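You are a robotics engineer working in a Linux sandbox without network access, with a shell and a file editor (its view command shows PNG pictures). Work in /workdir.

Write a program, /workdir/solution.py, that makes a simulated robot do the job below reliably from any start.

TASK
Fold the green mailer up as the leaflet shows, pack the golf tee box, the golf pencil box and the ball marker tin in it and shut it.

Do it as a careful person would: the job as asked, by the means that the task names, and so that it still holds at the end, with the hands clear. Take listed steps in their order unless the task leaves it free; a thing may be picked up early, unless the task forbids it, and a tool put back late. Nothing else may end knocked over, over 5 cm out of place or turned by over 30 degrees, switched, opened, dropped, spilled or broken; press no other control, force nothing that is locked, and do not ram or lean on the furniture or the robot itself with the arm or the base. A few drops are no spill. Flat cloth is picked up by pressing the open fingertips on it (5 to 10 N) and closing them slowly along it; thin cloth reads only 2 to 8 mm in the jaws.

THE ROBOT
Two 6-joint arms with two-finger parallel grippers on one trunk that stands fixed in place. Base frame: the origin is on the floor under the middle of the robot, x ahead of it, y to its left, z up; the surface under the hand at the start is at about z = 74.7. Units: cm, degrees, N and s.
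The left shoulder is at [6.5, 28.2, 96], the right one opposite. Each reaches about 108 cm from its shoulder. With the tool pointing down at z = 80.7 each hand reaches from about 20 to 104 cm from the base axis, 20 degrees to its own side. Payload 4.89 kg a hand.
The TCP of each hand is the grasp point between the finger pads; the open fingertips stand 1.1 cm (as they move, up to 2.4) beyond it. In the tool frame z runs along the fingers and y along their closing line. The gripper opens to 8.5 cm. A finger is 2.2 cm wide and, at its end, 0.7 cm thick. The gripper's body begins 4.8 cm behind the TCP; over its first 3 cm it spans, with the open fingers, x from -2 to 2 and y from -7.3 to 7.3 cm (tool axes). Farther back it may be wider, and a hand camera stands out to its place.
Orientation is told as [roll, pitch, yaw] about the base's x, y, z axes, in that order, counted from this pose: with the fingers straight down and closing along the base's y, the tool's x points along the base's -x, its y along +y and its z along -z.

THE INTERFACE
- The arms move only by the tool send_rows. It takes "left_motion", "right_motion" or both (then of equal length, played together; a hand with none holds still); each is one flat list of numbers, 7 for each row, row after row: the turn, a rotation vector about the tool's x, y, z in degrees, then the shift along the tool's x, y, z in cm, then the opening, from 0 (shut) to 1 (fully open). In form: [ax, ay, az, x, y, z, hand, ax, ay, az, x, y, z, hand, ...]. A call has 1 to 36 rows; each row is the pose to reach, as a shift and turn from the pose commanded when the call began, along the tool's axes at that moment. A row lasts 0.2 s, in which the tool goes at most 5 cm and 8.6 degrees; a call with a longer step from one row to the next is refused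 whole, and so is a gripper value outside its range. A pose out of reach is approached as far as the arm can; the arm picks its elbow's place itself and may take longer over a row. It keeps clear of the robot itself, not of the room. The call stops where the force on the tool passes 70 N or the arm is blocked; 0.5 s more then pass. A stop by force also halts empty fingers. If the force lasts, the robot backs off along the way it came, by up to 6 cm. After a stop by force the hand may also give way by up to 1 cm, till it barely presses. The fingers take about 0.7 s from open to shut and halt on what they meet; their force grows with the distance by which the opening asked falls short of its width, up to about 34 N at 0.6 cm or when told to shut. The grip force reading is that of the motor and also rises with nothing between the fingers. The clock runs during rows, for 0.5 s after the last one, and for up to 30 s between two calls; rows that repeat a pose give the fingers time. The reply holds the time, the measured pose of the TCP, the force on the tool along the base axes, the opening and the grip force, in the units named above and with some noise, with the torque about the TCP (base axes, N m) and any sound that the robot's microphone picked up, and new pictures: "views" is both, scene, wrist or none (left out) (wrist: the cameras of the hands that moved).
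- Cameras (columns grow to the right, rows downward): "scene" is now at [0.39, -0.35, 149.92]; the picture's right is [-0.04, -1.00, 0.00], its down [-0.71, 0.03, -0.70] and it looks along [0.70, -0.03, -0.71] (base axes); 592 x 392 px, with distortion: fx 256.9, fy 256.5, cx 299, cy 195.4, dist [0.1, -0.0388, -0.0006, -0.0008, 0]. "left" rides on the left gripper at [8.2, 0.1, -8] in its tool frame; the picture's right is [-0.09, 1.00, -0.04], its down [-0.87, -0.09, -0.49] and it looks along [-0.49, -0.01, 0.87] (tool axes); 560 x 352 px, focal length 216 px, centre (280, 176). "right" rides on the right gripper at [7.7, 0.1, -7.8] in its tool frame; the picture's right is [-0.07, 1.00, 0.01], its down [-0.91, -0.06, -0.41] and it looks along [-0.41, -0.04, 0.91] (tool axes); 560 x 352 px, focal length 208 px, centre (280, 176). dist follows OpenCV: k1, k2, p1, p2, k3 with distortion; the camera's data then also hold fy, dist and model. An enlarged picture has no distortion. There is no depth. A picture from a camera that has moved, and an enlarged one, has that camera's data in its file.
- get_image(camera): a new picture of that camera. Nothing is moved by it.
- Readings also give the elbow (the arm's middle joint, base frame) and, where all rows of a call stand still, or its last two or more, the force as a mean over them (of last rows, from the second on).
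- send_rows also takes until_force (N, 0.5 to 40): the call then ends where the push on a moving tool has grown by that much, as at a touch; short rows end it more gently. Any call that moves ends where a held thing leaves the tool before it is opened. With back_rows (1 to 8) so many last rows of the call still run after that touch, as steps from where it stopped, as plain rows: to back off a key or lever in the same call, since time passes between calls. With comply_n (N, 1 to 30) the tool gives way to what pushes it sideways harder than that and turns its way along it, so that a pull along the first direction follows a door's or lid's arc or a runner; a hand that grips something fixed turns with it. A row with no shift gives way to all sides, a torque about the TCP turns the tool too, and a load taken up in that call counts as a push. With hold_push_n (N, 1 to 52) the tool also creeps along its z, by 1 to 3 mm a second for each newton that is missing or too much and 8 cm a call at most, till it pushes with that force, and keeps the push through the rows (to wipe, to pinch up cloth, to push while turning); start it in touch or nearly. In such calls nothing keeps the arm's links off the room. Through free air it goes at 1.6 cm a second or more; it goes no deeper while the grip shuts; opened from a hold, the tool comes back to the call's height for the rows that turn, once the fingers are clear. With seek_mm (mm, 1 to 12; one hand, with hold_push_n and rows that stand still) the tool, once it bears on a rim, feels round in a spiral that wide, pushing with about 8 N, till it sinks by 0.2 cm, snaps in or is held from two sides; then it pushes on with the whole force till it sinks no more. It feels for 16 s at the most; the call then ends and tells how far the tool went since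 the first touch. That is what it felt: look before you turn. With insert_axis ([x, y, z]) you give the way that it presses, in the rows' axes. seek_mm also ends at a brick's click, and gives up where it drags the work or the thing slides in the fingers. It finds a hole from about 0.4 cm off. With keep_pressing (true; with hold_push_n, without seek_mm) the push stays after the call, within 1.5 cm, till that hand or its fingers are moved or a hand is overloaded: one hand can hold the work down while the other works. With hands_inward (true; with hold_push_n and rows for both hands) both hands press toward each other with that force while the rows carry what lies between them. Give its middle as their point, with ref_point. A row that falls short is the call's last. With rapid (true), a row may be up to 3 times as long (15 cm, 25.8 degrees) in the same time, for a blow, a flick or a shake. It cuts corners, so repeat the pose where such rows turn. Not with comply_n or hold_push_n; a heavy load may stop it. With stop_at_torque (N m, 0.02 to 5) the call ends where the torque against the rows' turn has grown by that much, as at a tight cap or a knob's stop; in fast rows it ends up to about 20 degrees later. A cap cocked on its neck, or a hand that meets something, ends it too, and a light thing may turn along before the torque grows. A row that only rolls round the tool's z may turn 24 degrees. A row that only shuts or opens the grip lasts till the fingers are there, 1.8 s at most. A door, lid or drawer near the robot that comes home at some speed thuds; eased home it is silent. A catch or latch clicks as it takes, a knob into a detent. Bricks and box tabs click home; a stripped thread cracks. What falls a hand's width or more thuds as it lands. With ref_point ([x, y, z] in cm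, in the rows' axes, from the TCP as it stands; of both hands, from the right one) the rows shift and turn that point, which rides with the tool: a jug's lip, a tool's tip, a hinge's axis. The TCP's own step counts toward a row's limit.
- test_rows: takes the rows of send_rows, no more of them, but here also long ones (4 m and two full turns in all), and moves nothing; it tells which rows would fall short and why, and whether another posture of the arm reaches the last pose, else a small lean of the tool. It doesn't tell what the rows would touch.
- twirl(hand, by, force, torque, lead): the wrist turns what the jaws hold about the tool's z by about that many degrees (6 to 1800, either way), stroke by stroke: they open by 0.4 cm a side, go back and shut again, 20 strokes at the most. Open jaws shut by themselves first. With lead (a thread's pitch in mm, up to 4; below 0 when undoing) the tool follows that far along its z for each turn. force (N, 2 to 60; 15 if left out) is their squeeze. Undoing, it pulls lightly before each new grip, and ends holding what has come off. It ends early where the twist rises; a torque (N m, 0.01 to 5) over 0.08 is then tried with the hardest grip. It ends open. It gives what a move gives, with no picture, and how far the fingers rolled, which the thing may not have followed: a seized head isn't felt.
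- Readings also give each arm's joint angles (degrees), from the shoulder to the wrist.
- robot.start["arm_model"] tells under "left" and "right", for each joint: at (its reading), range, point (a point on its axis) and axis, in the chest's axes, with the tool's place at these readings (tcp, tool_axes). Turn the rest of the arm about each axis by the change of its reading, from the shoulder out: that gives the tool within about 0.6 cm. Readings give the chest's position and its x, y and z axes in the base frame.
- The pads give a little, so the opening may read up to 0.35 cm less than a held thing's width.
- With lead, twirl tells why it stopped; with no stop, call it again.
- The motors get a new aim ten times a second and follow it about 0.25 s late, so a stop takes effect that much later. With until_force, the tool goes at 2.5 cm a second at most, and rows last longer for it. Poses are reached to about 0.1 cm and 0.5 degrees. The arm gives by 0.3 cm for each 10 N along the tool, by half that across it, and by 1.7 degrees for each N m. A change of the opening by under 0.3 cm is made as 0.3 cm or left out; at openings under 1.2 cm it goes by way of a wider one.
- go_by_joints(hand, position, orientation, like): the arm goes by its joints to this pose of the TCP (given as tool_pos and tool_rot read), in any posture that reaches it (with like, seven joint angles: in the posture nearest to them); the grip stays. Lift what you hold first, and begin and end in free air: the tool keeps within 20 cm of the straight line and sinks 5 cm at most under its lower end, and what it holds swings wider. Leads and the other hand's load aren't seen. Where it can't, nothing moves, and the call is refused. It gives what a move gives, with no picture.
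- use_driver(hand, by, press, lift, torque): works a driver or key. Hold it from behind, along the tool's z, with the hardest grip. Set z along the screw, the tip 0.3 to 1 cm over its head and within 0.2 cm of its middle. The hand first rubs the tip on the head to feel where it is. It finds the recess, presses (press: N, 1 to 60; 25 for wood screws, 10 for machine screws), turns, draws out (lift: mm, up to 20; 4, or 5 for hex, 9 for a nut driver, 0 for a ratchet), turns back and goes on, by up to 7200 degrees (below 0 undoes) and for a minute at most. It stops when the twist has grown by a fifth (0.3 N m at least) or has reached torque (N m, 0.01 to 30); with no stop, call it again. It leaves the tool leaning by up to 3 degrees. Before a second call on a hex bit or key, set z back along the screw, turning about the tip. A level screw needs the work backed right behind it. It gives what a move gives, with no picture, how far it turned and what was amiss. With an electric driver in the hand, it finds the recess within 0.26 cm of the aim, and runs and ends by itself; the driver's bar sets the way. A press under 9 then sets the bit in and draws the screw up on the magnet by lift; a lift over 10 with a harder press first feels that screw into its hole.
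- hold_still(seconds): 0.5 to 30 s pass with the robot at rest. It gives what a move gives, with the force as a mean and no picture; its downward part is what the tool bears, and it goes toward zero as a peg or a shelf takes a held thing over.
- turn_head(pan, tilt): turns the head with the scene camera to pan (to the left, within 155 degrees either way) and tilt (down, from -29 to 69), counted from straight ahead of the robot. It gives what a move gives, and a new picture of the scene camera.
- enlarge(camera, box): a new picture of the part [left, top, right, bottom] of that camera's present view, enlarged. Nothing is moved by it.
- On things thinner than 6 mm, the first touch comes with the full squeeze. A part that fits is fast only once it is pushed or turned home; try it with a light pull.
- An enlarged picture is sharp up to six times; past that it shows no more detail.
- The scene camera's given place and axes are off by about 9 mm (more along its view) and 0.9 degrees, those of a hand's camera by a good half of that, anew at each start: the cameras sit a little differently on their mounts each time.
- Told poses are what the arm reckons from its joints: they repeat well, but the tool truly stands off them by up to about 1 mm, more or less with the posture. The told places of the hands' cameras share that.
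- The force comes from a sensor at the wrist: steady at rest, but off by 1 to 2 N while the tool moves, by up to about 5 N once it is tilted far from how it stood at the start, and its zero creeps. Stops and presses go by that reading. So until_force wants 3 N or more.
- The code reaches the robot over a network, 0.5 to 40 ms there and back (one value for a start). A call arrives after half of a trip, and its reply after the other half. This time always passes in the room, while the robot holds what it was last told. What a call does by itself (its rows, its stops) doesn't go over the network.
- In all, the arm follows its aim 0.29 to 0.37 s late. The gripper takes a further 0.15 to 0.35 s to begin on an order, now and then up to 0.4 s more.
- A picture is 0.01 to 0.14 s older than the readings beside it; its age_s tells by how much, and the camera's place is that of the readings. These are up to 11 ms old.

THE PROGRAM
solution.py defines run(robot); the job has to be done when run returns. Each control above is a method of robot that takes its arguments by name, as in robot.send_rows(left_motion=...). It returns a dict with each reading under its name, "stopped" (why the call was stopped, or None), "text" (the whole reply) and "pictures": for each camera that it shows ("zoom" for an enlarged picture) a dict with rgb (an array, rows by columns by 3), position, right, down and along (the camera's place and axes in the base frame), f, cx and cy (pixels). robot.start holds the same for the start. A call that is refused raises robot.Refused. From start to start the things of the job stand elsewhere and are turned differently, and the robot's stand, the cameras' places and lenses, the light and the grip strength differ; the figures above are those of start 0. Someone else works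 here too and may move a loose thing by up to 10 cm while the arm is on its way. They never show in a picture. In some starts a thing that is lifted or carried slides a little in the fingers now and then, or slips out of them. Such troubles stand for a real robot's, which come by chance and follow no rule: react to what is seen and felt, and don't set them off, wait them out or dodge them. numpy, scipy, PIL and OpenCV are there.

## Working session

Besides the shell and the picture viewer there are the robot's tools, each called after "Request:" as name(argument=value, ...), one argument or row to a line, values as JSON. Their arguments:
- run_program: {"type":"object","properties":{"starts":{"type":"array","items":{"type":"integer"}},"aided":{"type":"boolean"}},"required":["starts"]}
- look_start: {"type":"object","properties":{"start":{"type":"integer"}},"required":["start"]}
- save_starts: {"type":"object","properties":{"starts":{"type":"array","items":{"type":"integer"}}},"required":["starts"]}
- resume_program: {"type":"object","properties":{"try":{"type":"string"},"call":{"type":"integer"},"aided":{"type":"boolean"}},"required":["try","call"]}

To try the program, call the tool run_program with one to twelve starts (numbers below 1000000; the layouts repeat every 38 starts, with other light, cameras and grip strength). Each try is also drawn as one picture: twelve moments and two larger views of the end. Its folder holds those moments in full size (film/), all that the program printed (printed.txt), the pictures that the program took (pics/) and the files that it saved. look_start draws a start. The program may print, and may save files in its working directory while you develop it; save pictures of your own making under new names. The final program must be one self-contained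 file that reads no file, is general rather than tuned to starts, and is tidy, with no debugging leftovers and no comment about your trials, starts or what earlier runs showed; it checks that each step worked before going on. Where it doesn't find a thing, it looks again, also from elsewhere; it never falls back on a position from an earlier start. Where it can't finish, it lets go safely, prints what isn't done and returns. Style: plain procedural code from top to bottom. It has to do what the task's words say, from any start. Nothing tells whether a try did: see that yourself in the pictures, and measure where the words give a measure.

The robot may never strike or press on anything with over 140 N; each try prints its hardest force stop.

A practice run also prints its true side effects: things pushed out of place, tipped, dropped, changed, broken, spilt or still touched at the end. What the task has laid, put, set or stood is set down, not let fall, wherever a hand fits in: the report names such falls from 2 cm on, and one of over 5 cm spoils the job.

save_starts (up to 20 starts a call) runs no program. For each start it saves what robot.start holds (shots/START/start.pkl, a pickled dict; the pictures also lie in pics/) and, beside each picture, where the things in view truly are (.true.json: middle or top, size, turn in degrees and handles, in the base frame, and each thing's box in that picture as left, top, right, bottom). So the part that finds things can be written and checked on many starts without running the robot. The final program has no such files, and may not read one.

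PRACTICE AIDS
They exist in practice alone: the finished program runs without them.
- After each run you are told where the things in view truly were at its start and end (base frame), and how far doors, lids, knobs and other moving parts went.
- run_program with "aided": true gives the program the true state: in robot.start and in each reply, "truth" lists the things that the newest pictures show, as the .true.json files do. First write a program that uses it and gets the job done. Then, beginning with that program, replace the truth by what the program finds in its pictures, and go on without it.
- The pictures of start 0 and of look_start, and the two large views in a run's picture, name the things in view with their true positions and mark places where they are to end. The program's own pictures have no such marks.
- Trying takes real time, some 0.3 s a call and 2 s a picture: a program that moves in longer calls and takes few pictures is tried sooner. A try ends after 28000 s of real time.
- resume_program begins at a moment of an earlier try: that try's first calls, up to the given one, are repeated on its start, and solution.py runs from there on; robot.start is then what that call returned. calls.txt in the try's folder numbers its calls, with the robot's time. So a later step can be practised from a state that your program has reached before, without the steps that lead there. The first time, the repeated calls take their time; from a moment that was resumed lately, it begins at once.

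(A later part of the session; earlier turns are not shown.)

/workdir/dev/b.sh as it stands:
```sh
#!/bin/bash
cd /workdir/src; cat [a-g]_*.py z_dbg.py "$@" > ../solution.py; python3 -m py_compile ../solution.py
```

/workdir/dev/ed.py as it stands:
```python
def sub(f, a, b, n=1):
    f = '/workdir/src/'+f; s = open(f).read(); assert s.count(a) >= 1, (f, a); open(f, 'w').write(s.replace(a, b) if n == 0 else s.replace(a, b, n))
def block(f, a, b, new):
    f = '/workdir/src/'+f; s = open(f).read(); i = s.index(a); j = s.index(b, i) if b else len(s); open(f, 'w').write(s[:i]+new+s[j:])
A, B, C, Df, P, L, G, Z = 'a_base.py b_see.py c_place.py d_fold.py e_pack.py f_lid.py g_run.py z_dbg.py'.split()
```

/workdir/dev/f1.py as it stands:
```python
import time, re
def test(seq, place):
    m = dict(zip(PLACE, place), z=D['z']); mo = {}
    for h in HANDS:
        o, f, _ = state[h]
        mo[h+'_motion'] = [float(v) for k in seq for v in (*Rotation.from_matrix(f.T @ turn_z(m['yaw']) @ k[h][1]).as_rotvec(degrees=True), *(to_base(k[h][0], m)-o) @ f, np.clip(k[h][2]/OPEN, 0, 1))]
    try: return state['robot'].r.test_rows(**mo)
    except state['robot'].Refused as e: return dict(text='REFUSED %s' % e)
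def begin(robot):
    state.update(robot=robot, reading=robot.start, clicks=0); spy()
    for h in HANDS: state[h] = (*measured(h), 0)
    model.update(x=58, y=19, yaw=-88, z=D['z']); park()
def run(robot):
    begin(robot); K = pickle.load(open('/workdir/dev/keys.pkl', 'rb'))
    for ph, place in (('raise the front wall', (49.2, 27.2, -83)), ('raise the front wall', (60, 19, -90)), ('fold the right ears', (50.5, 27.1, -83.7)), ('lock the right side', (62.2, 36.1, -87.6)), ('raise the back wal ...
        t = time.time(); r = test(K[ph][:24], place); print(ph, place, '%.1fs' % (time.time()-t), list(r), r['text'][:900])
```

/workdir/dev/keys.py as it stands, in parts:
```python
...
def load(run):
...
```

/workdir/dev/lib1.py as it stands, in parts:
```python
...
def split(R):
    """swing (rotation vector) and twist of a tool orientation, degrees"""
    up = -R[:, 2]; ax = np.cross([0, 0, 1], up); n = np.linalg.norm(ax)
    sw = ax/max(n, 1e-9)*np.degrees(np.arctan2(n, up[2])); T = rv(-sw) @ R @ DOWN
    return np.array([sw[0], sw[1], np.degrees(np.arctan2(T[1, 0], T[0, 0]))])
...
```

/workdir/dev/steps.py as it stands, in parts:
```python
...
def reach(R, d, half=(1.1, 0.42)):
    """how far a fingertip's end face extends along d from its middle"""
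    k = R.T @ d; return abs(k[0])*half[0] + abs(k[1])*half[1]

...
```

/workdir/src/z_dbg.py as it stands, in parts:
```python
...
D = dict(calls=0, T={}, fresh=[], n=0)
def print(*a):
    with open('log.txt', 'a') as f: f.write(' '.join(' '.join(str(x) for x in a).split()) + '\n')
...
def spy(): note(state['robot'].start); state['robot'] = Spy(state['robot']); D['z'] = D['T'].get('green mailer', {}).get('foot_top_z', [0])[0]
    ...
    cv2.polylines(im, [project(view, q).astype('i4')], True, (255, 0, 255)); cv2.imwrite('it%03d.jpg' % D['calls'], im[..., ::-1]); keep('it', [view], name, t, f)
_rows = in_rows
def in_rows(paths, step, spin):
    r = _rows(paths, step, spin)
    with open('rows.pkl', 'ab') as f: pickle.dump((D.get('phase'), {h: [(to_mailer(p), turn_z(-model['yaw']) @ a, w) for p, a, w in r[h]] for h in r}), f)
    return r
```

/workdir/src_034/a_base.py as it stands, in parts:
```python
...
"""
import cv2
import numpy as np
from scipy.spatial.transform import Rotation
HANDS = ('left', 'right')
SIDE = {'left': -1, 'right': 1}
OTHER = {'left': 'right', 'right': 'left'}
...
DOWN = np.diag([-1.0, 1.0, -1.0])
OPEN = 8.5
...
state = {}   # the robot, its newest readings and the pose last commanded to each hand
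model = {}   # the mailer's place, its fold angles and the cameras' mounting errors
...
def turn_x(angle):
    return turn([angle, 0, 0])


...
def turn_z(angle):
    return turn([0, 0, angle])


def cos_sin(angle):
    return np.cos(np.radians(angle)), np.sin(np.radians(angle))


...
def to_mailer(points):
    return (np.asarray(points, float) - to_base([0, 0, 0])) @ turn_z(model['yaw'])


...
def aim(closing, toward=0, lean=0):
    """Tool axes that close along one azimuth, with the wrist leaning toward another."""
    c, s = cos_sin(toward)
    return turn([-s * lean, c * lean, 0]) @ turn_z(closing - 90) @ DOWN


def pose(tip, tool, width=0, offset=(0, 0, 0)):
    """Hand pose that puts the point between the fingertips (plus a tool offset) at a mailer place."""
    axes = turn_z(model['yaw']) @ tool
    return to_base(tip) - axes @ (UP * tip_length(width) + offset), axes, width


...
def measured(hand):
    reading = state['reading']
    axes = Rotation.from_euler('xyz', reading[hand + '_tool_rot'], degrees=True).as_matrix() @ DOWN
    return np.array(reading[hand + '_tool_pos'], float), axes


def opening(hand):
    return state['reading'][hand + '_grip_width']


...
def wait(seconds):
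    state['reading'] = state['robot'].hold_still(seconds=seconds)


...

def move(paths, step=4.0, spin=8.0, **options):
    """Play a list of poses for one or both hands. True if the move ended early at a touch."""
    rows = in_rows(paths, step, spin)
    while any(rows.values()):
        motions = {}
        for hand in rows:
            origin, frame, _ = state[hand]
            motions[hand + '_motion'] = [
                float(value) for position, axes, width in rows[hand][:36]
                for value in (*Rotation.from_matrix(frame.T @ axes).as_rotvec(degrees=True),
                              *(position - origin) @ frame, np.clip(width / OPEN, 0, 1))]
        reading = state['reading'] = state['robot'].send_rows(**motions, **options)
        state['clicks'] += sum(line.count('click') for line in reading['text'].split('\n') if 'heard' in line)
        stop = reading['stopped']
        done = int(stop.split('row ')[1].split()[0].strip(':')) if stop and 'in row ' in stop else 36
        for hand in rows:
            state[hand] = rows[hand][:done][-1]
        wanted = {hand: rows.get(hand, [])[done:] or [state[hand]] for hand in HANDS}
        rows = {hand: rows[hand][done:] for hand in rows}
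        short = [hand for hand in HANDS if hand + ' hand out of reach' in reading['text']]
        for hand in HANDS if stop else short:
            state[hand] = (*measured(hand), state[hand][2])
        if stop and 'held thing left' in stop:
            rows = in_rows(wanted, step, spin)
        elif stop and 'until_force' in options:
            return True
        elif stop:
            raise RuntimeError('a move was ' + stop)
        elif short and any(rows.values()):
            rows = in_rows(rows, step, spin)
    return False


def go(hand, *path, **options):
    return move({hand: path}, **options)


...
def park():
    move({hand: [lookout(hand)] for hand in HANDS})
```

```bash
cd /workdir/dev; head -12 ../runs/049_start83/log.txt | cut -c1-200; sed -n '9,26p' ../runs/049_start83/calls.txt | tr '\n' ';'; python3 - <<'EOF'
exec(open('ed.py').read())
block(A, 'def move(', 'def go(', '''def move(paths, step=4.0, spin=8.0, **options):
    """Play a list of poses for one or both hands. True if the move ended early at a touch."""
    rows = whole = in_rows(paths, step, spin)
    to_go = max(map(len, whole.values()))
    while to_go:
        motions = {}
        for hand in rows:
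            origin, frame, _ = state[hand]
            motions[hand + '_motion'] = [
                float(value) for position, axes, width in rows[hand][:36]
                for value in (*Rotation.from_matrix(frame.T @ axes).as_rotvec(degrees=True),
                              *(position - origin) @ frame, np.clip(width / OPEN, 0, 1))]
        reading = state['reading'] = state['robot'].send_rows(**motions, **options)
        state['clicks'] += sum(line.count('click') for line in reading['text'].split('\\n') if 'heard' in line)
        # A call ends at a stop and at a row that falls short; the next one starts from where the hand then is.
        stop = reading['stopped']
        last_row = re.search(r'in row (\\d+)', stop) if stop else re.search(r'out of reach.*?row (\\d+)', reading['text'])
        done = int(last_row[1]) if last_row else 36
        for hand in HANDS:
            if hand in rows:
                state[hand] = rows[hand][:done][-1]
            if stop or hand + ' hand out of reach' in reading['text']:
                state[hand] = (*measured(hand), state[hand][2])
        if stop and 'held thing left' not in stop:
            if 'until_force' in options:
                return True
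            raise RuntimeError('a move was ' + stop)
        rest = max(len(rows[hand][done:]) for hand in rows)
        to_go = min(max(rest, 1), to_go) if stop else min(rest, to_go - 1)
        rows = in_rows({hand: whole[hand][-to_go:] for hand in whole}, 1.01 * step, 1.01 * spin)
    return False


''')
sub(A, 'import cv2\n', 'import re\n\nimport cv2\n')
EOF
cat > f3.py <<'EOF'
def run(robot):
    state.update(robot=robot, reading=robot.start, clicks=0); spy()
    for h in HANDS: state[h] = (*measured(h), 0)
    model.update(x=58, y=19, yaw=-88, z=D['z'])
    def chk(tag):
        wait(1); print(tag, '#%d' % D['calls'], *['%s %s %.1f w%.2f/%.2f' % (h, measured(h)[0]-state[h][0], np.degrees(Rotation.from_matrix(measured(h)[1].T @ state[h][1]).magnitude()), opening(h), state[h][2]) for h in HANDS])
    park(); chk('park')
    move({'left': [pose([-10, -10, 20], aim(180), 6)], 'right': [(np.array([112., -30, 110]), DOWN, 4)]}); print(state['reading']['text'].split('tilt')[-1], state['reading']['text'][:300]); chk('far')
    park(); chk('park')
    model.update(x=49, y=30, yaw=-83, z=D['z']+3)
    go('left', pose([-2.5, 2.5, 1], aim(135, 135, 22))); go('right', pose([3.6, -19, 8], turn_x(48) @ aim(270), OPEN), pose([5, -8, 15], aim(270, 0, 14), 4), step=1); chk('meet')
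    park(); chk('park')
EOF
./b.sh ../dev/f3.py
```

```text
via [[76.0, 21.0, -84.0]] #2 L0.00 F-0,-0,-1 R0.00 F-0,-1,-1 M-2.2,-0.6,-0 t0
hover #6 t8 at 78.1,24.6,-128.3 ag 0.92 err 0.50,-0.22,-0.7 z0.72
touch [0.74 0.77] z 75.42 [[-14.28, -6.88], [14.28, 6.88]] #9 L0.00 F0,-0,-0 R0.00 F0,-1,1 M0.5,-0.2,-1 t0
caged #10 L0.00 F-3,-2,-0 R0.00 F4,2,1 M-0.0,-0.2,-1 t0
slid #11 L0.00 F-2,-1,-1 R0.00 F3,0,0 M0.1,-0.2,-1 t0
>>#12 right hand out of reach, approached as far as the arm can: row 1 (row 1: joint 3 at its end (1 is at the shoulder); short by 1.2 cm and 0.0 degrees)
cal #23 t39 at 75.6,21.1,-85.2 ag 0.89 err 0.13,0.00,0.2 z-0.02
== raise the front wall 0 #23
STOP#25 stopped in row 1 (left hand): the force on the tool passed its limit at 79 N (the readings
raise the front wall: something is in the way of the holding hand
TROUBLE #25 L0.00 F-0,-0,6 R0.00 F1,-1,2 M1.5,0.5,-11 t0
look #33 t52 at 76.5,19.9,-95.5 ag 0.94 err 0.12,-0.05,-0.5 z-0.02
9 16.2 s send_rows;10 18.2 s send_rows;11 23.5 s send_rows;12 24.3 s send_rows;13 28.7 s send_rows;14 29.7 s turn_head;15 33.2 s send_rows;16 34.2 s hold_still;17 34.2 s get_image;18 34.2 s get_image;19 37.7 s send_rows;20 38.7 s hold_still;21 38.7 s enlarge;22 38.7 s enlarge;23 38.7 s enlarge;24 42.6 s send_rows;25 43.6 s send_rows;26 43.6 s enlarge;
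```

Request:
run_program(
  starts=[195],
  aided=true,
)

```text
start 195: the program ran to its end; ended at 46 s after 25 calls; force stops 0; side effects: none; picture: runs/051_start195/film.png
truly, at the start (base frame, cm): green mailer middle [37.5, 24.6, 75.3], turned -101.0 degrees; golf tee box middle [42.1, -5.9, 76.5], turned -168.0 degrees; green mailer inside top [37.9, 24.5, 75.4], turned -101.0 degrees; golf pencil box middle [46.1, -12.0, 76.3], turned -3.0 degrees; ball marker tin middle [47.6, -19.4, 76.3], turned -160.0 degrees; gift tray middle [45.0, -12.9, 75.6], turned -166.0 degrees; mailer leaflet middle [91.4, 28.8, 88.4], turned -94.0 degrees; green mailer left lid wing middle [57.6, 31.2, 75.3], turned to 0.0 degrees (shut 90.0, open 0.0); green mailer left back ear middle [48.7, 33.6, 75.3], turned to 0.0 degrees (shut 90.0, open 0.0); green mailer tuck flap middle [64.2, 19.3, 75.3], turned to -0.0 degrees (shut 90.0, open 0.0); green mailer right lid wing middle [53.5, 10.8, 75.3], turned to 0.0 degrees (shut 90.0, open 0.0); green mailer lid middle [55.6, 21.0, 75.3], turned to -0.0 degrees (shut 90.0, open 0.0); green mailer left inner wall middle [41.6, 44.6, 75.3], turned to 0.0 degrees (shut 90.0, open 0.0); green mailer left wall top middle [40.8, 40.8, 75.3], turned to 0.0 degrees (shut 90.0, open 0.0); red gym shorts middle [84.0, 69.1, 78.3], its own corners (two of the hem, then the upper outer ends) [[79.7, 70.1, 75.2], [80.3, 57.7, 75.3], [90.9, 57.2, 75.7], [93.8, 70.0, 75.3]], the middle of its top edge [86.6, 61.6, 75.2], 18% lying open; green mailer back wall middle [46.7, 22.8, 75.3], turned to -0.0 degrees (shut 90.0, open 0.0)
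truly, at the end (base frame, cm): green mailer middle [37.5, 24.6, 75.3], turned -101.0 degrees; golf tee box middle [42.1, -5.9, 76.5], turned -168.0 degrees; green mailer inside top [37.9, 24.5, 75.4], turned -101.0 degrees; golf pencil box middle [46.1, -12.0, 76.3], turned -3.0 degrees; ball marker tin middle [47.6, -19.4, 76.3], turned -160.0 degrees; green mailer right lid wing middle [53.5, 10.8, 75.3], turned to 0.0 degrees (shut 90.0, open 0.0); green mailer right back ear middle [44.4, 12.0, 75.3], turned to 0.0 degrees (shut 90.0, open 0.0); green mailer left inner wall middle [41.6, 44.6, 75.3], turned to 0.0 degrees (shut 90.0, open 0.0); green mailer left wall top middle [40.8, 40.8, 75.3], turned to 0.0 degrees (shut 90.0, open 0.0); green mailer lid middle [55.6, 21.0, 75.3], turned to -0.0 degrees (shut 90.0, open 0.0); green mailer back wall middle [46.7, 22.8, 75.3], turned to -0.0 degrees (shut 90.0, open 0.0); green mailer left outer wall middle [40.0, 36.9, 75.3], turned to -0.0 degrees (shut 90.0, open 0.0); green mailer tuck flap middle [64.2, 19.3, 75.3], turned to -0.0 degrees (shut 90.0, open 0.0); green mailer right outer wall middle [35.1, 12.4, 75.3], turned to -0.0 degrees (shut 90.0, open 0.0); green mailer right wall top middle [34.3, 8.5, 75.3], turned to 0.0 degrees (shut 90.0, open 0.0); green mailer right inner wall middle [33.5, 4.6, 75.3], turned to 0.0 degrees (shut 90.0, open 0.0)
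truly, parts that move: green mailer left lid wing turns from 90 (shut) to 0 (open) degrees: 0 at the start, 0 to 0 on the way, 0 at the end; green mailer left back ear turns from 90 (shut) to 0 (open) degrees: 0 at the start, 0 to 0 on the way, 0 at the end; green mailer tuck flap turns from 90 (shut) to 0 (open) degrees: -0 at the start, -0 to -0 on the way, -0 at the end; green mailer right lid wing turns from 90 (shut) to 0 (open) degrees: 0 at the start, 0 to 0 on the way, 0 at the end; green mailer lid turns from 90 (shut) to 0 (open) degrees: -0 at the start, -0 to -0 on the way, -0 at the end; green mailer left inner wall turns from 90 (shut) to 0 (open) degrees: 0 at the start, 0 to 0 on the way, 0 at the end; green mailer left wall top turns from 90 (shut) to 0 (open) degrees: 0 at the start, 0 to 0 on the way, 0 at the end; green mailer back wall turns from 90 (shut) to 0 (open) degrees: -0 at the start, -0 to -0 on the way, -0 at the end
```

```bash
cd /workdir; cat runs/051*/log.txt | cut -c1-420
```

```text
park #2 left [ 0.02 -0.01 0.01] 0.1 w0.00/0.00 right [ 0.02 -0.04 0.02] 0.1 w0.00/0.00
>>#3 right hand out of reach, approached as far as the arm can: row 9 (row 9: joint 3 at its end (1 is at the shoulder); short by 1.7 cm and 1.0 degrees)
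>>#4 right hand out of reach, approached as far as the arm can: row 1 (row 1: joint 3 at its end (1 is at the shoulder); short by 2.7 cm and 1.0 degrees)
>>#5 right hand out of reach, approached as far as the arm can: row 1 (row 1: joint 3 at its end (1 is at the shoulder); short by 3.0 cm and 2.0 degrees)
>>#6 right hand out of reach, approached as far as the arm can: row 1 (row 1: joint 3 at its end (1 is at the shoulder); short by 3.2 cm and 2.0 degrees)
>>#7 right hand out of reach, approached as far as the arm can: row 1 (row 1: joint 3 at its end (1 is at the shoulder); short by 3.3 cm and 2.0 degrees)
>>#8 right hand out of reach, approached as far as the arm can: row 1 (row 1: joint 3 at its end (1 is at the shoulder); short by 3.3 cm and 2.0 degrees)
>>#9 right hand out of reach, approached as far as the arm can: row 1 (row 1: joint 3 at its end (1 is at the shoulder); short by 3.4 cm and 2.0 degrees)
: [13.5, 59.2] time: 12.9 left_tool_pos: [49.56, 31.24, 98.19] left_tool_rot: [-6.6, 0.1, 1.9] left_contact_force: [-0.3, 0.4, -0.1] left_torque: [-0.04, -0.05, 0.0] left_grip_width: 4.84 left_grasp_force: 0.1 left_joint angles: [-7.2, -4.9, 0.0, 118.9, 113.3, 83.5, -5.4] left_elbow: [2.49, 40.89, 138.31] right_to
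far #10 left [-0.01 0.07 -0.05] 0.2 w4.84/4.80 right [0. 0. 0.] 0.0 w3.28/3.20
park #12 left [ 0.07 -0.03 0. ] 0.2 w0.00/0.00 right [0.06 0.06 0.01] 0.3 w0.00/0.00
>>#15 right hand out of reach, approached as far as the arm can: row 5 (row 5: the arm would meet the other arm; short by 1.0 cm and 3.0 degrees)
>>#16 right hand out of reach, approached as far as the arm can: row 1 (row 1: the arm would meet the other arm; short by 1.0 cm and 3.0 degrees)
>>#17 right hand out of reach, approached as far as the arm can: row 1 (row 1: the arm would meet the other arm; short by 1.0 cm and 3.0 degrees)
>>#18 right hand out of reach, approached as far as the arm can: row 1 (row 1: the arm would meet the other arm; short by 1.0 cm and 3.0 degrees)
>>#19 right hand out of reach, approached as far as the arm can: row 1 (row 1: the arm would meet the other arm; short by 0.7 cm and 2.0 degrees)
>>#20 right hand out of reach, approached as far as the arm can: row 1 (row 1: the arm would meet the other arm; short by 0.8 cm and 3.0 degrees)
>>#21 right hand out of reach, approached as far as the arm can: row 1 (row 1: the arm would meet the other arm; short by 0.7 cm and 3.0 degrees)
meet #23 left [ 0.02 0.01 -0.01] 0.3 w0.00/0.00 right [-0.02 -0.06 -0.04] 0.3 w3.95/4.00
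park #25 left [ 0.01 0.05 -0.06] 0.1 w0.00/0.00 right [ 0.01 -0.03 -0.1 ] 0.3 w0.00/0.00
```

```bash
cd /workdir/dev; python3 - <<'EOF'
exec(open('ed.py').read())
sub(A, '''    rows = whole = in_rows(paths, step, spin)
    to_go = max(map(len, whole.values()))
    while to_go:
''', '''    whole = in_rows(paths, step, spin)
    log_rows(whole)  #DBG
    to_go = max(map(len, whole.values()))
    while to_go:
        rows = in_rows({hand: whole[hand][-to_go:] for hand in whole}, 1.01 * step, 1.01 * spin)
''')
sub(A, '''        rows = in_rows({hand: whole[hand][-to_go:] for hand in whole}, 1.01 * step, 1.01 * spin)
    return False''', '''    return False''')
block(Z, '_rows = in_rows', None, '''def log_rows(r):
    with open('rows.pkl', 'ab') as f: pickle.dump((D.get('phase'), {h: [(to_mailer(p), turn_z(-model['yaw']) @ a, w) for p, a, w in r[h]] for h in r}), f)
''')
EOF
cat > f4.py <<'EOF'
import pickle, numpy as np, sys
from scipy.optimize import least_squares
exec(open('../src/a_base.py').read())
np.set_printoptions(precision=1, suppress=True, linewidth=200)
def rows(run):
    f = open('/workdir/runs/%s/rows.pkl' % run, 'rb'); out = {}
    while True:
        try: ph, r = pickle.load(f)
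        except EOFError: return out
        for h in r: out.setdefault((ph, h), []).extend(r[h])
def stretch(hand, P, Z, place):
    s = 1 if hand == 'left' else -1; B = turn_z(place[2]); M = np.array([1, s, 1.])
    p = (P @ B.T + [*place[:2], 75])*M; z = Z @ B.T*M
    d = p-24.2*z-[6, 42, 96]; r = np.hypot(d[:, 0], d[:, 1]); az = np.arctan2(d[:, 1], d[:, 0])+np.arcsin(np.minimum(1, 13.33/r))
    e = np.c_[np.cos(az), np.sin(az), 0*az]; n = np.c_[-np.sin(az), np.cos(az), 0*az]; a5 = np.cross(z, n); a5 /= np.linalg.norm(a5, axis=1)[:, None]
    q = d-9.97*a5; return np.hypot((q*e).sum(1), q[:, 2])-81.7
if __name__ == '__main__':
  R = rows('049_start161')
  for (ph, h), L in R.items():
    if not ph or 'pack' in ph or 'move' in ph: continue
    P = np.array([l[0] for l in L]); Z = np.array([l[1][:, 2] for l in L]); s = '%-22s %s' % (ph, h[0])
    for place in ((76, 21, -84), (76, 21, -94), (71, 14, -86), (70, 22, -88), (62, 36, -88)):
        d = stretch(h, P, Z, place); s += ' %5.1f %-18s' % (d.max(), P[d.argmax()].round() if d.max() > -4 else '')
    print(s)
EOF
python3 f4.py
```

```text
raise the front wall   l  -7.6                     -5.0                    -11.1                    -12.4                    -19.7                   
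raise the front wall   r  -4.6                     -5.9                    -13.2                     -9.2                     -4.2                   
raise the back wall    r  -4.9                     -6.4                    -13.4                     -9.7                     -5.3                   
raise the back wall    l  -2.9 [-4. 27.  5.]        1.5 [-8. 27. 16.]       -6.9                     -7.1                    -11.5                   
fold the left ears     r  -7.4                     -8.1                    -15.7                    -11.6                     -6.6                   
fold the left ears     l -13.6                     -6.2                    -19.0                    -15.9                    -16.6                   
fold the right ears    l -17.9                    -11.9                    -22.4                    -20.4                    -21.7                   
fold the right ears    r  -4.3                     -9.9                    -12.7                    -11.8                    -11.3                   
lock the right side    l -17.9                    -11.9                    -22.4                    -20.4                    -21.7                   
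lock the right side    r   1.0 [9. 9. 5.]          -0.5 [ 4. -1. 11.]       -7.3                     -4.0                      1.1 [ 4. -1. 11.]     
lock the left side     r  -7.4                     -8.1                    -15.7                    -11.6                     -6.6                   
lock the left side     l -17.9                    -11.9                    -22.4                    -20.4                    -21.5                   
fold the left wing     r  -4.1                     -4.1                    -12.4                     -7.8                     -2.1 [ 3. -6. 13.]     
fold the left wing     l -12.8                     -5.4                    -18.2                    -15.0                    -15.5                   
fold the right wing    l -17.9                    -11.9                    -22.4                    -20.4                    -21.7                   
fold the right wing    r  -4.3                    -10.2                    -12.5                    -12.0                    -11.8                   
fold the tuck          r  -8.8                    -14.5                    -16.3                    -16.0                    -15.5                   
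fold the tuck          l  -4.1                     -3.8 [ 1.  7. 30.]       -6.3                     -9.4                    -18.7                   
shut the lid           r  -8.8                    -14.5                    -16.3                    -16.0                    -15.5                   
shut the lid           l  -7.7                     -7.5                     -9.9                    -13.2                    -21.7                   
```

```bash
cd /workdir/dev; cat > f5.py <<'EOF'
from f4 import *
R = rows('049_start161')
G = np.mgrid[42:86:3, 0:46:3, -104:-69:6].reshape(3, -1).T.astype(float)
ST = {'walls': ('raise the front', 'raise the back'), 'sides': ('fold the left ears', 'fold the right ears', 'lock'), 'lid': ('fold the left wing', 'fold the right wing', 'fold the tuck', 'shut', 'pack')}
for st, pre in ST.items():
    for h in HANDS:
        L = [l for (ph, hh), X in R.items() if ph and hh == h and ph.startswith(pre) for l in X if not ('pack' in ph and l[0][0] > 10)]
        P = np.array([l[0] for l in L]); Z = np.array([l[1][:, 2] for l in L])
        S = [stretch(h, P, Z, g) for g in G]; d = np.array([s.max() for s in S]); near = np.abs(d+1) < 2.5
        def f(q):
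            c, s = cos_sin(G[near, 2]); return np.hypot(G[near, 0]+c*q[0]-s*q[1]-6, G[near, 1]+s*q[0]+c*q[1]+42*SIDE[h])-q[2]-d[near]
        r = least_squares(f, [0, 0, 90]); print(st, h, near.sum(), r.x, 'res', r.fun.min().round(1), r.fun.max().round(1), {tuple(P[S[i].argmax()].round().astype(int).tolist()) for i in np.where(near)[0]})
EOF
python3 f5.py
```

```text
walls left 165 [-25.6 -12.7  57.7] res -0.6 1.4 {(-4, 27, 5), (-8, 27, 16), (-22, 12, 21), (-3, 26, 7)}
walls right 178 [ 25.5 -20.4  67.6] res -2.3 1.8 {(8, -1, 16), (4, 1, 6), (22, 0, 28), (4, -10, 9)}
sides left 102 [-47.5  10.   93.4] res -0.1 0.1 {(-22, 9, 7)}
sides right 209 [ 31.1 -18.2  60.2] res -3.0 3.4 {(4, -1, 11), (25, 7, 15), (19, 9, 11), (9, 9, 5)}
lid left 186 [-18.1 -30.9  43.1] res -1.4 3.7 {(-22, 9, 15), (1, 7, 30)}
lid right 193 [ 12.8 -19.   67. ] res -6.5 2.2 {(22, 9, 15), (0, 0, 17), (3, 2, 4)}
```

```bash
cd /workdir/dev; cat > f5.py <<'EOF'
from f4 import *
R = rows('049_start161')
G = np.mgrid[42:82:2, 4:42:2, -100:-73:4].reshape(3, -1).T.astype(float)
ST = {'walls': ('raise the front', 'raise the back'), 'sides': ('fold the left ears', 'fold the right ears', 'lock'), 'lid': ('fold the left wing', 'fold the right wing', 'fold the tuck', 'shut', 'pack')}
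for st, pre in ST.items():
    for h in HANDS:
        L = [l for (ph, hh), X in R.items() if ph and hh == h and ph.startswith(pre) for l in X if not ('pack' in ph and l[0][0] > 10)]
        P = np.array([l[0] for l in L]); Z = np.array([l[1][:, 2] for l in L])
        S = [stretch(h, P, Z, g) for g in G]; d = np.array([s.max() for s in S]); am = np.array([s.argmax() for s in S]); near = np.abs(d+1.5) < 2
        W = (P-24.2*Z)[:, :2].round(); c, s = cos_sin(G[:, 2])
        for k in sorted(set(am[near]), key=lambda k: tuple(W[k])):
            m = near & (am == k); q = W[k]
            r = (np.hypot(G[:, 0]+c*q[0]-s*q[1]-6, G[:, 1]+s*q[0]+c*q[1]+42*SIDE[h])-d)[m]
            print(st, h, m.sum(), 'tcp', P[k].round(), 'wrist', q, 'R %.1f..%.1f' % (r.min(), r.max()), 'at', G[m].min(0), G[m].max(0))
EOF
python3 f5.py
```

```text
walls left 39 tcp [-22.  12.  21.] wrist [-42.  12.] R 86.8..87.8 at [  62.   26. -100.] [ 72.  40. -88.]
walls left 134 tcp [-8. 27. 16.] wrist [-27.  22.] R 92.1..92.5 at [  68.    4. -100.] [ 80.  40. -76.]
walls left 92 tcp [-4. 27.  5.] wrist [-23.  22.] R 90.8..92.5 at [ 70.   4. -96.] [ 80.  32. -76.]
walls right 89 tcp [  4. -10.   9.] wrist [  3. -10.] R 91.8..91.9 at [  52.   22. -100.] [ 80.  40. -84.]
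walls right 116 tcp [4. 1. 6.] wrist [10. -1.] R 92.3..92.4 at [ 58.  18. -96.] [ 80.  40. -76.]
walls right 10 tcp [ 8. -1. 16.] wrist [16. -1.] R 90.0..90.1 at [ 74.  16. -80.] [ 80.  24. -76.]
walls right 9 tcp [22.  0. 28.] wrist [35.  0.] R 87.0..87.6 at [ 78.   6. -76.] [ 80.  18. -76.]
sides left 93 tcp [-22.   9.   7.] wrist [-42.   9.] R 89.3..91.2 at [  68.    4. -100.] [ 80.  40. -84.]
sides right 234 tcp [ 4. -1. 11.] wrist [ 4. -1.] R 91.1..91.3 at [  48.   12. -100.] [ 80.  40. -76.]
sides right 64 tcp [9. 9. 5.] wrist [29. 14.] R 92.6..93.0 at [ 62.   4. -92.] [ 80.  32. -76.]
sides right 28 tcp [19.  9. 11.] wrist [39. 14.] R 90.9..91.8 at [ 70.   4. -84.] [ 78.  16. -76.]
lid left 76 tcp [-22.   9.  15.] wrist [-42.   9.] R 88.2..89.7 at [  66.   16. -100.] [ 80.  40. -84.]
lid left 195 tcp [ 1.  7. 30.] wrist [1. 8.] R 85.0..85.4 at [  70.    4. -100.] [ 80.  40. -76.]
lid right 316 tcp [3. 2. 4.] wrist [-9. -4.] R 91.9..93.2 at [  42.    4. -100.] [ 80.  38. -76.]
lid right 1 tcp [ 0. -0. 17.] wrist [ 0. -2.] R 90.0..90.0 at [ 78.  14. -80.] [ 78.  14. -80.]
lid right 6 tcp [ 0. -0. 17.] wrist [-0. -2.] R 90.0..90.1 at [ 72.   8. -84.] [ 80.  20. -76.]
lid right 2 tcp [ 0. -0. 17.] wrist [-0. -2.] R 90.0..90.1 at [ 76.  12. -80.] [ 78.  18. -76.]
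lid right 24 tcp [22.  9. 15.] wrist [42.  9.] R 90.7..91.4 at [ 74.   4. -80.] [ 80.  16. -76.]
```

```bash
cd /workdir/dev; cat > f6.py <<'EOF'
def run(robot):
    begin(robot); K = pickle.load(open('/workdir/dev/keys.pkl', 'rb')); out = {}
    for yaw in (-98, -78):
      for x in (42, 46, 50, 54):
        for y in (6, 14, 22, 30, 38):
            model.update(x=x, y=y, yaw=yaw); park()
            for ph, L in K.items():
                if 'move' in ph: continue
                if 'pack' in ph: L = [k for k in L if k['right'][0][0] < 18]
                for h in HANDS:
                    S = [k for i, k in enumerate(L) if not i or np.linalg.norm(k[h][0]-L[i-1][h][0]) > .1]
                    for i in range(0, len(S), 20):
                        seq = [{h: k[h], OTHER[h]: (to_mailer(state[OTHER[h]][0]), turn_z(-yaw) @ state[OTHER[h]][1], 0)} for k in S[i:i+20]]
                        t = test(seq, (x, y, yaw))['text']
                        if 'every row' not in t:
                            m = re.search(r'\(row (\d+): ([^;]*); (short by [^;)]*)', t.replace('(1 is at the shoulder)', ''))
                            print(x, y, yaw, ph.replace(' the', ''), h[0], *((seq[int(m[1])-1][h][0].round(), m[2].replace('the arm would ', ''), m[3]) if m else [t[:100]]))
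EOF
./b.sh ../dev/f1.py ../dev/f6.py
```

```text
(no output)
```

Request:
run_program(
  starts=[195],
  aided=true,
)

```text
start 195: the program ran to its end; ended at 86 s after 1241 calls; force stops 0; side effects: none; picture: runs/052_start195/film.png
truly, at the start (base frame, cm): green mailer middle [37.5, 24.6, 75.3], turned -101.0 degrees; golf tee box middle [42.1, -5.9, 76.5], turned -168.0 degrees; green mailer inside top [37.9, 24.5, 75.4], turned -101.0 degrees; golf pencil box middle [46.1, -12.0, 76.3], turned -3.0 degrees; ball marker tin middle [47.6, -19.4, 76.3], turned -160.0 degrees; gift tray middle [45.0, -12.9, 75.6], turned -166.0 degrees; mailer leaflet middle [91.4, 28.8, 88.4], turned -94.0 degrees; green mailer left lid wing middle [57.6, 31.2, 75.3], turned to 0.0 degrees (shut 90.0, open 0.0); green mailer left back ear middle [48.7, 33.6, 75.3], turned to 0.0 degrees (shut 90.0, open 0.0); green mailer tuck flap middle [64.2, 19.3, 75.3], turned to -0.0 degrees (shut 90.0, open 0.0); green mailer right lid wing middle [53.5, 10.8, 75.3], turned to 0.0 degrees (shut 90.0, open 0.0); green mailer lid middle [55.6, 21.0, 75.3], turned to -0.0 degrees (shut 90.0, open 0.0); green mailer left inner wall middle [41.6, 44.6, 75.3], turned to 0.0 degrees (shut 90.0, open 0.0); green mailer left wall top middle [40.8, 40.8, 75.3], turned to 0.0 degrees (shut 90.0, open 0.0); red gym shorts middle [84.0, 69.1, 78.3], its own corners (two of the hem, then the upper outer ends) [[79.7, 70.1, 75.2], [80.3, 57.7, 75.3], [90.9, 57.2, 75.7], [93.8, 70.0, 75.3]], the middle of its top edge [86.6, 61.6, 75.2], 18% lying open; green mailer back wall middle [46.7, 22.8, 75.3], turned to -0.0 degrees (shut 90.0, open 0.0)
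truly, at the end (base frame, cm): green mailer middle [37.5, 24.6, 75.3], turned -101.0 degrees; golf tee box middle [42.1, -5.9, 76.5], turned -168.0 degrees; green mailer inside top [37.9, 24.5, 75.4], turned -101.0 degrees; golf pencil box middle [46.1, -12.0, 76.3], turned -3.0 degrees; ball marker tin middle [47.6, -19.4, 76.3], turned -160.0 degrees; green mailer lid middle [55.6, 21.0, 75.3], turned to -0.0 degrees (shut 90.0, open 0.0); green mailer tuck flap middle [64.2, 19.3, 75.3], turned to -0.0 degrees (shut 90.0, open 0.0); green mailer right lid wing middle [53.5, 10.8, 75.3], turned to 0.0 degrees (shut 90.0, open 0.0); green mailer back wall middle [46.7, 22.8, 75.3], turned to -0.0 degrees (shut 90.0, open 0.0); green mailer right back ear middle [44.4, 12.0, 75.3], turned to 0.0 degrees (shut 90.0, open 0.0); green mailer left lid wing middle [57.6, 31.2, 75.3], turned to 0.0 degrees (shut 90.0, open 0.0); green mailer left inner wall middle [41.6, 44.6, 75.3], turned to 0.0 degrees (shut 90.0, open 0.0); green mailer left back ear middle [48.7, 33.6, 75.3], turned to 0.0 degrees (shut 90.0, open 0.0); green mailer left wall top middle [40.8, 40.8, 75.3], turned to 0.0 degrees (shut 90.0, open 0.0); green mailer right outer wall middle [35.1, 12.4, 75.3], turned to -0.0 degrees (shut 90.0, open 0.0); green mailer left outer wall middle [40.0, 36.9, 75.3], turned to -0.0 degrees (shut 90.0, open 0.0)
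truly, parts that move: green mailer left lid wing turns from 90 (shut) to 0 (open) degrees: 0 at the start, 0 to 0 on the way, 0 at the end; green mailer left back ear turns from 90 (shut) to 0 (open) degrees: 0 at the start, 0 to 0 on the way, 0 at the end; green mailer tuck flap turns from 90 (shut) to 0 (open) degrees: -0 at the start, -0 to -0 on the way, -0 at the end; green mailer right lid wing turns from 90 (shut) to 0 (open) degrees: 0 at the start, 0 to 0 on the way, 0 at the end; green mailer lid turns from 90 (shut) to 0 (open) degrees: -0 at the start, -0 to -0 on the way, -0 at the end; green mailer left inner wall turns from 90 (shut) to 0 (open) degrees: 0 at the start, 0 to 0 on the way, 0 at the end; green mailer left wall top turns from 90 (shut) to 0 (open) degrees: 0 at the start, 0 to 0 on the way, 0 at the end; green mailer back wall turns from 90 (shut) to 0 (open) degrees: -0 at the start, -0 to -0 on the way, -0 at the end
```

```bash
cd /workdir; wc runs/052*/log.txt; cat runs/052*/log.txt | sed 's/short by//; s/ cm and//; s/ degrees//' | cut -c1-120 | head -70
```

```text
  61 1337 5647 runs/052_start195/log.txt
42 6 -98 fold right ears r [22. -9. 7.] meet the robot's body  7.1 7.0
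42 14 -98 fold right ears r [22. -9. 7.] meet the robot's body  3.6 4.0
42 22 -98 raise front wall r [ 3. -10. 5.] meet the other arm  1.2 20.0
42 22 -98 fold tuck l [ 1. 2. 19.] joint 4 at its end  1.1 11.0
42 30 -98 raise front wall r [ 3. -9. 4.] meet the other arm  1.1 16.0
42 30 -98 fold tuck l [ 1. 2. 22.] meet the robot's body  0.5 6.0
42 38 -98 raise front wall r [ 4. -10. 6.] meet the other arm  0.5 1.0
42 38 -98 raise back wall r [ 7. -10. 17.] meet the other arm  3.4 3.0
42 38 -98 fold left ears r [ 8. -11. 18.] meet the other arm  5.3 19.0
42 38 -98 lock left side r [ 8. -12. 19.] meet the other arm  3.6 4.0
42 38 -98 pack ball marker tin r [3. 2. 4.] joint 3 at its end  0.3 5.0
42 38 -98 fold left wing r [ 7. -10. 18.] meet the other arm  4.0 12.0
42 38 -98 fold tuck l [ 1. 2. 22.] meet the robot's body  0.9 10.0
46 6 -98 fold right ears r [22. -9. 7.] meet the robot's body  2.8 3.0
46 22 -98 raise front wall r [ 3. -10. 5.] meet the other arm  0.9 15.0
46 22 -98 fold tuck l [ 1. 2. 19.] joint 4 at its end  0.8 6.0
46 30 -98 raise front wall r [ 3. -10. 5.] meet the other arm  1.7 29.0
46 30 -98 fold tuck l [ 1. 2. 20.] meet the robot's body  1.2 13.0
46 38 -98 raise front wall r [ 3. -9. 4.] meet the other arm  1.3 19.0
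46 38 -98 fold left ears r [ 5. -8. 6.] meet the other arm  4.8 0.0
46 38 -98 pack ball marker tin r [3. 2. 4.] joint 3 at its end  0.5 8.0
46 38 -98 fold tuck l [ 1. 2. 22.] meet the robot's body  0.3 3.0
50 22 -98 raise front wall r [ 3. -10. 5.] meet the other arm  0.4 7.0
50 22 -98 fold tuck l [ 1. 2. 19.] joint 4 at its end  0.4 3.0
50 30 -98 raise front wall r [ 3. -10. 5.] meet the other arm  1.2 21.0
50 30 -98 fold tuck l [ 1. 2. 19.] joint 4 at its end  0.9 8.0
50 38 -98 raise front wall r [ 3. -10. 5.] meet the other arm  1.6 28.0
50 38 -98 pack ball marker tin r [3. 2. 4.] joint 3 at its end  0.9 13.0
50 38 -98 fold tuck l [ 1. 2. 19.] joint 4 at its end  1.1 10.0
54 30 -98 raise front wall r [ 3. -10. 5.] meet the other arm  0.6 10.0
54 30 -98 fold tuck l [ 1. 2. 19.] joint 4 at its end  0.4 4.0
54 38 -98 raise front wall r [ 3. -10. 5.] meet the other arm  1.0 17.0
54 38 -98 pack ball marker tin r [3. 2. 4.] joint 3 at its end  1.2 18.0
54 38 -98 pack golf tee box r [-2. -1. 12.] joint 3 at its end  1.4 0.0
54 38 -98 pack golf pencil box r [ 0. -0. 14.] joint 3 at its end  1.5 3.0
54 38 -98 fold tuck l [ 1. 2. 19.] joint 4 at its end  0.6 5.0
42 6 -78 fold left ears l [-22. -6. 14.] meet the robot's body  3.9 4.0
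42 6 -78 lock left side l [-28. -2. 5.] meet the robot's body  8.7 4.0
42 14 -78 fold left ears l [-22. -6. 14.] meet the robot's body  4.1 4.0
42 22 -78 fold left ears l [-22. -9. 7.] meet the robot's body  5.8 6.0
42 30 -78 fold right ears l [-5. -6. 7.] meet the robot's body  0.8 0.0
42 30 -78 fold tuck l [ 1. 2. 19.] joint 4 at its end  1.0 10.0
42 38 -78 raise front wall r [ 3. -9. 4.] meet the other arm  1.4 21.0
42 38 -78 fold right ears l [-5. -6. 7.] meet the robot's body  0.4 0.0
42 38 -78 pack ball marker tin r [3. 2. 4.] meet the other arm  0.5 6.0
42 38 -78 fold tuck l [ 1. 2. 22.] meet the robot's body  0.6 7.0
46 6 -78 fold left ears l [-22. -9. 7.] meet the robot's body  4.1 4.0
46 14 -78 fold left ears l [-22. -9. 7.] meet the robot's body  5.7 6.0
46 30 -78 fold tuck l [ 1. 2. 19.] joint 4 at its end  0.7 6.0
46 38 -78 raise front wall r [ 3. -10. 5.] meet the other arm  1.5 26.0
46 38 -78 fold tuck l [ 1. 2. 20.] meet the robot's body  1.2 12.0
50 6 -78 fold left ears l [-15. -9. 3.] meet the robot's body  8.2 0.0
50 30 -78 fold tuck l [ 1. 2. 19.] joint 4 at its end  0.3 2.0
50 38 -78 raise front wall r [ 3. -10. 5.] meet the other arm  1.0 18.0
50 38 -78 pack ball marker tin r [3. 2. 4.] joint 3 at its end  0.4 5.0
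50 38 -78 fold tuck l [ 1. 2. 19.] joint 4 at its end  0.9 8.0
54 38 -78 raise front wall r [ 3. -10. 5.] meet the other arm  0.5 8.0
54 38 -78 pack ball marker tin r [3. 2. 4.] joint 3 at its end  0.7 10.0
54 38 -78 pack golf tee box r [ 0. -0. 14.] joint 3 at its end  0.2 4.0
54 38 -78 pack golf pencil box r [ 0. -0. 14.] joint 3 at its end  0.7 2.0
54 38 -78 fold tuck l [ 1. 2. 19.] joint 4 at its end  0.4 3.0
```

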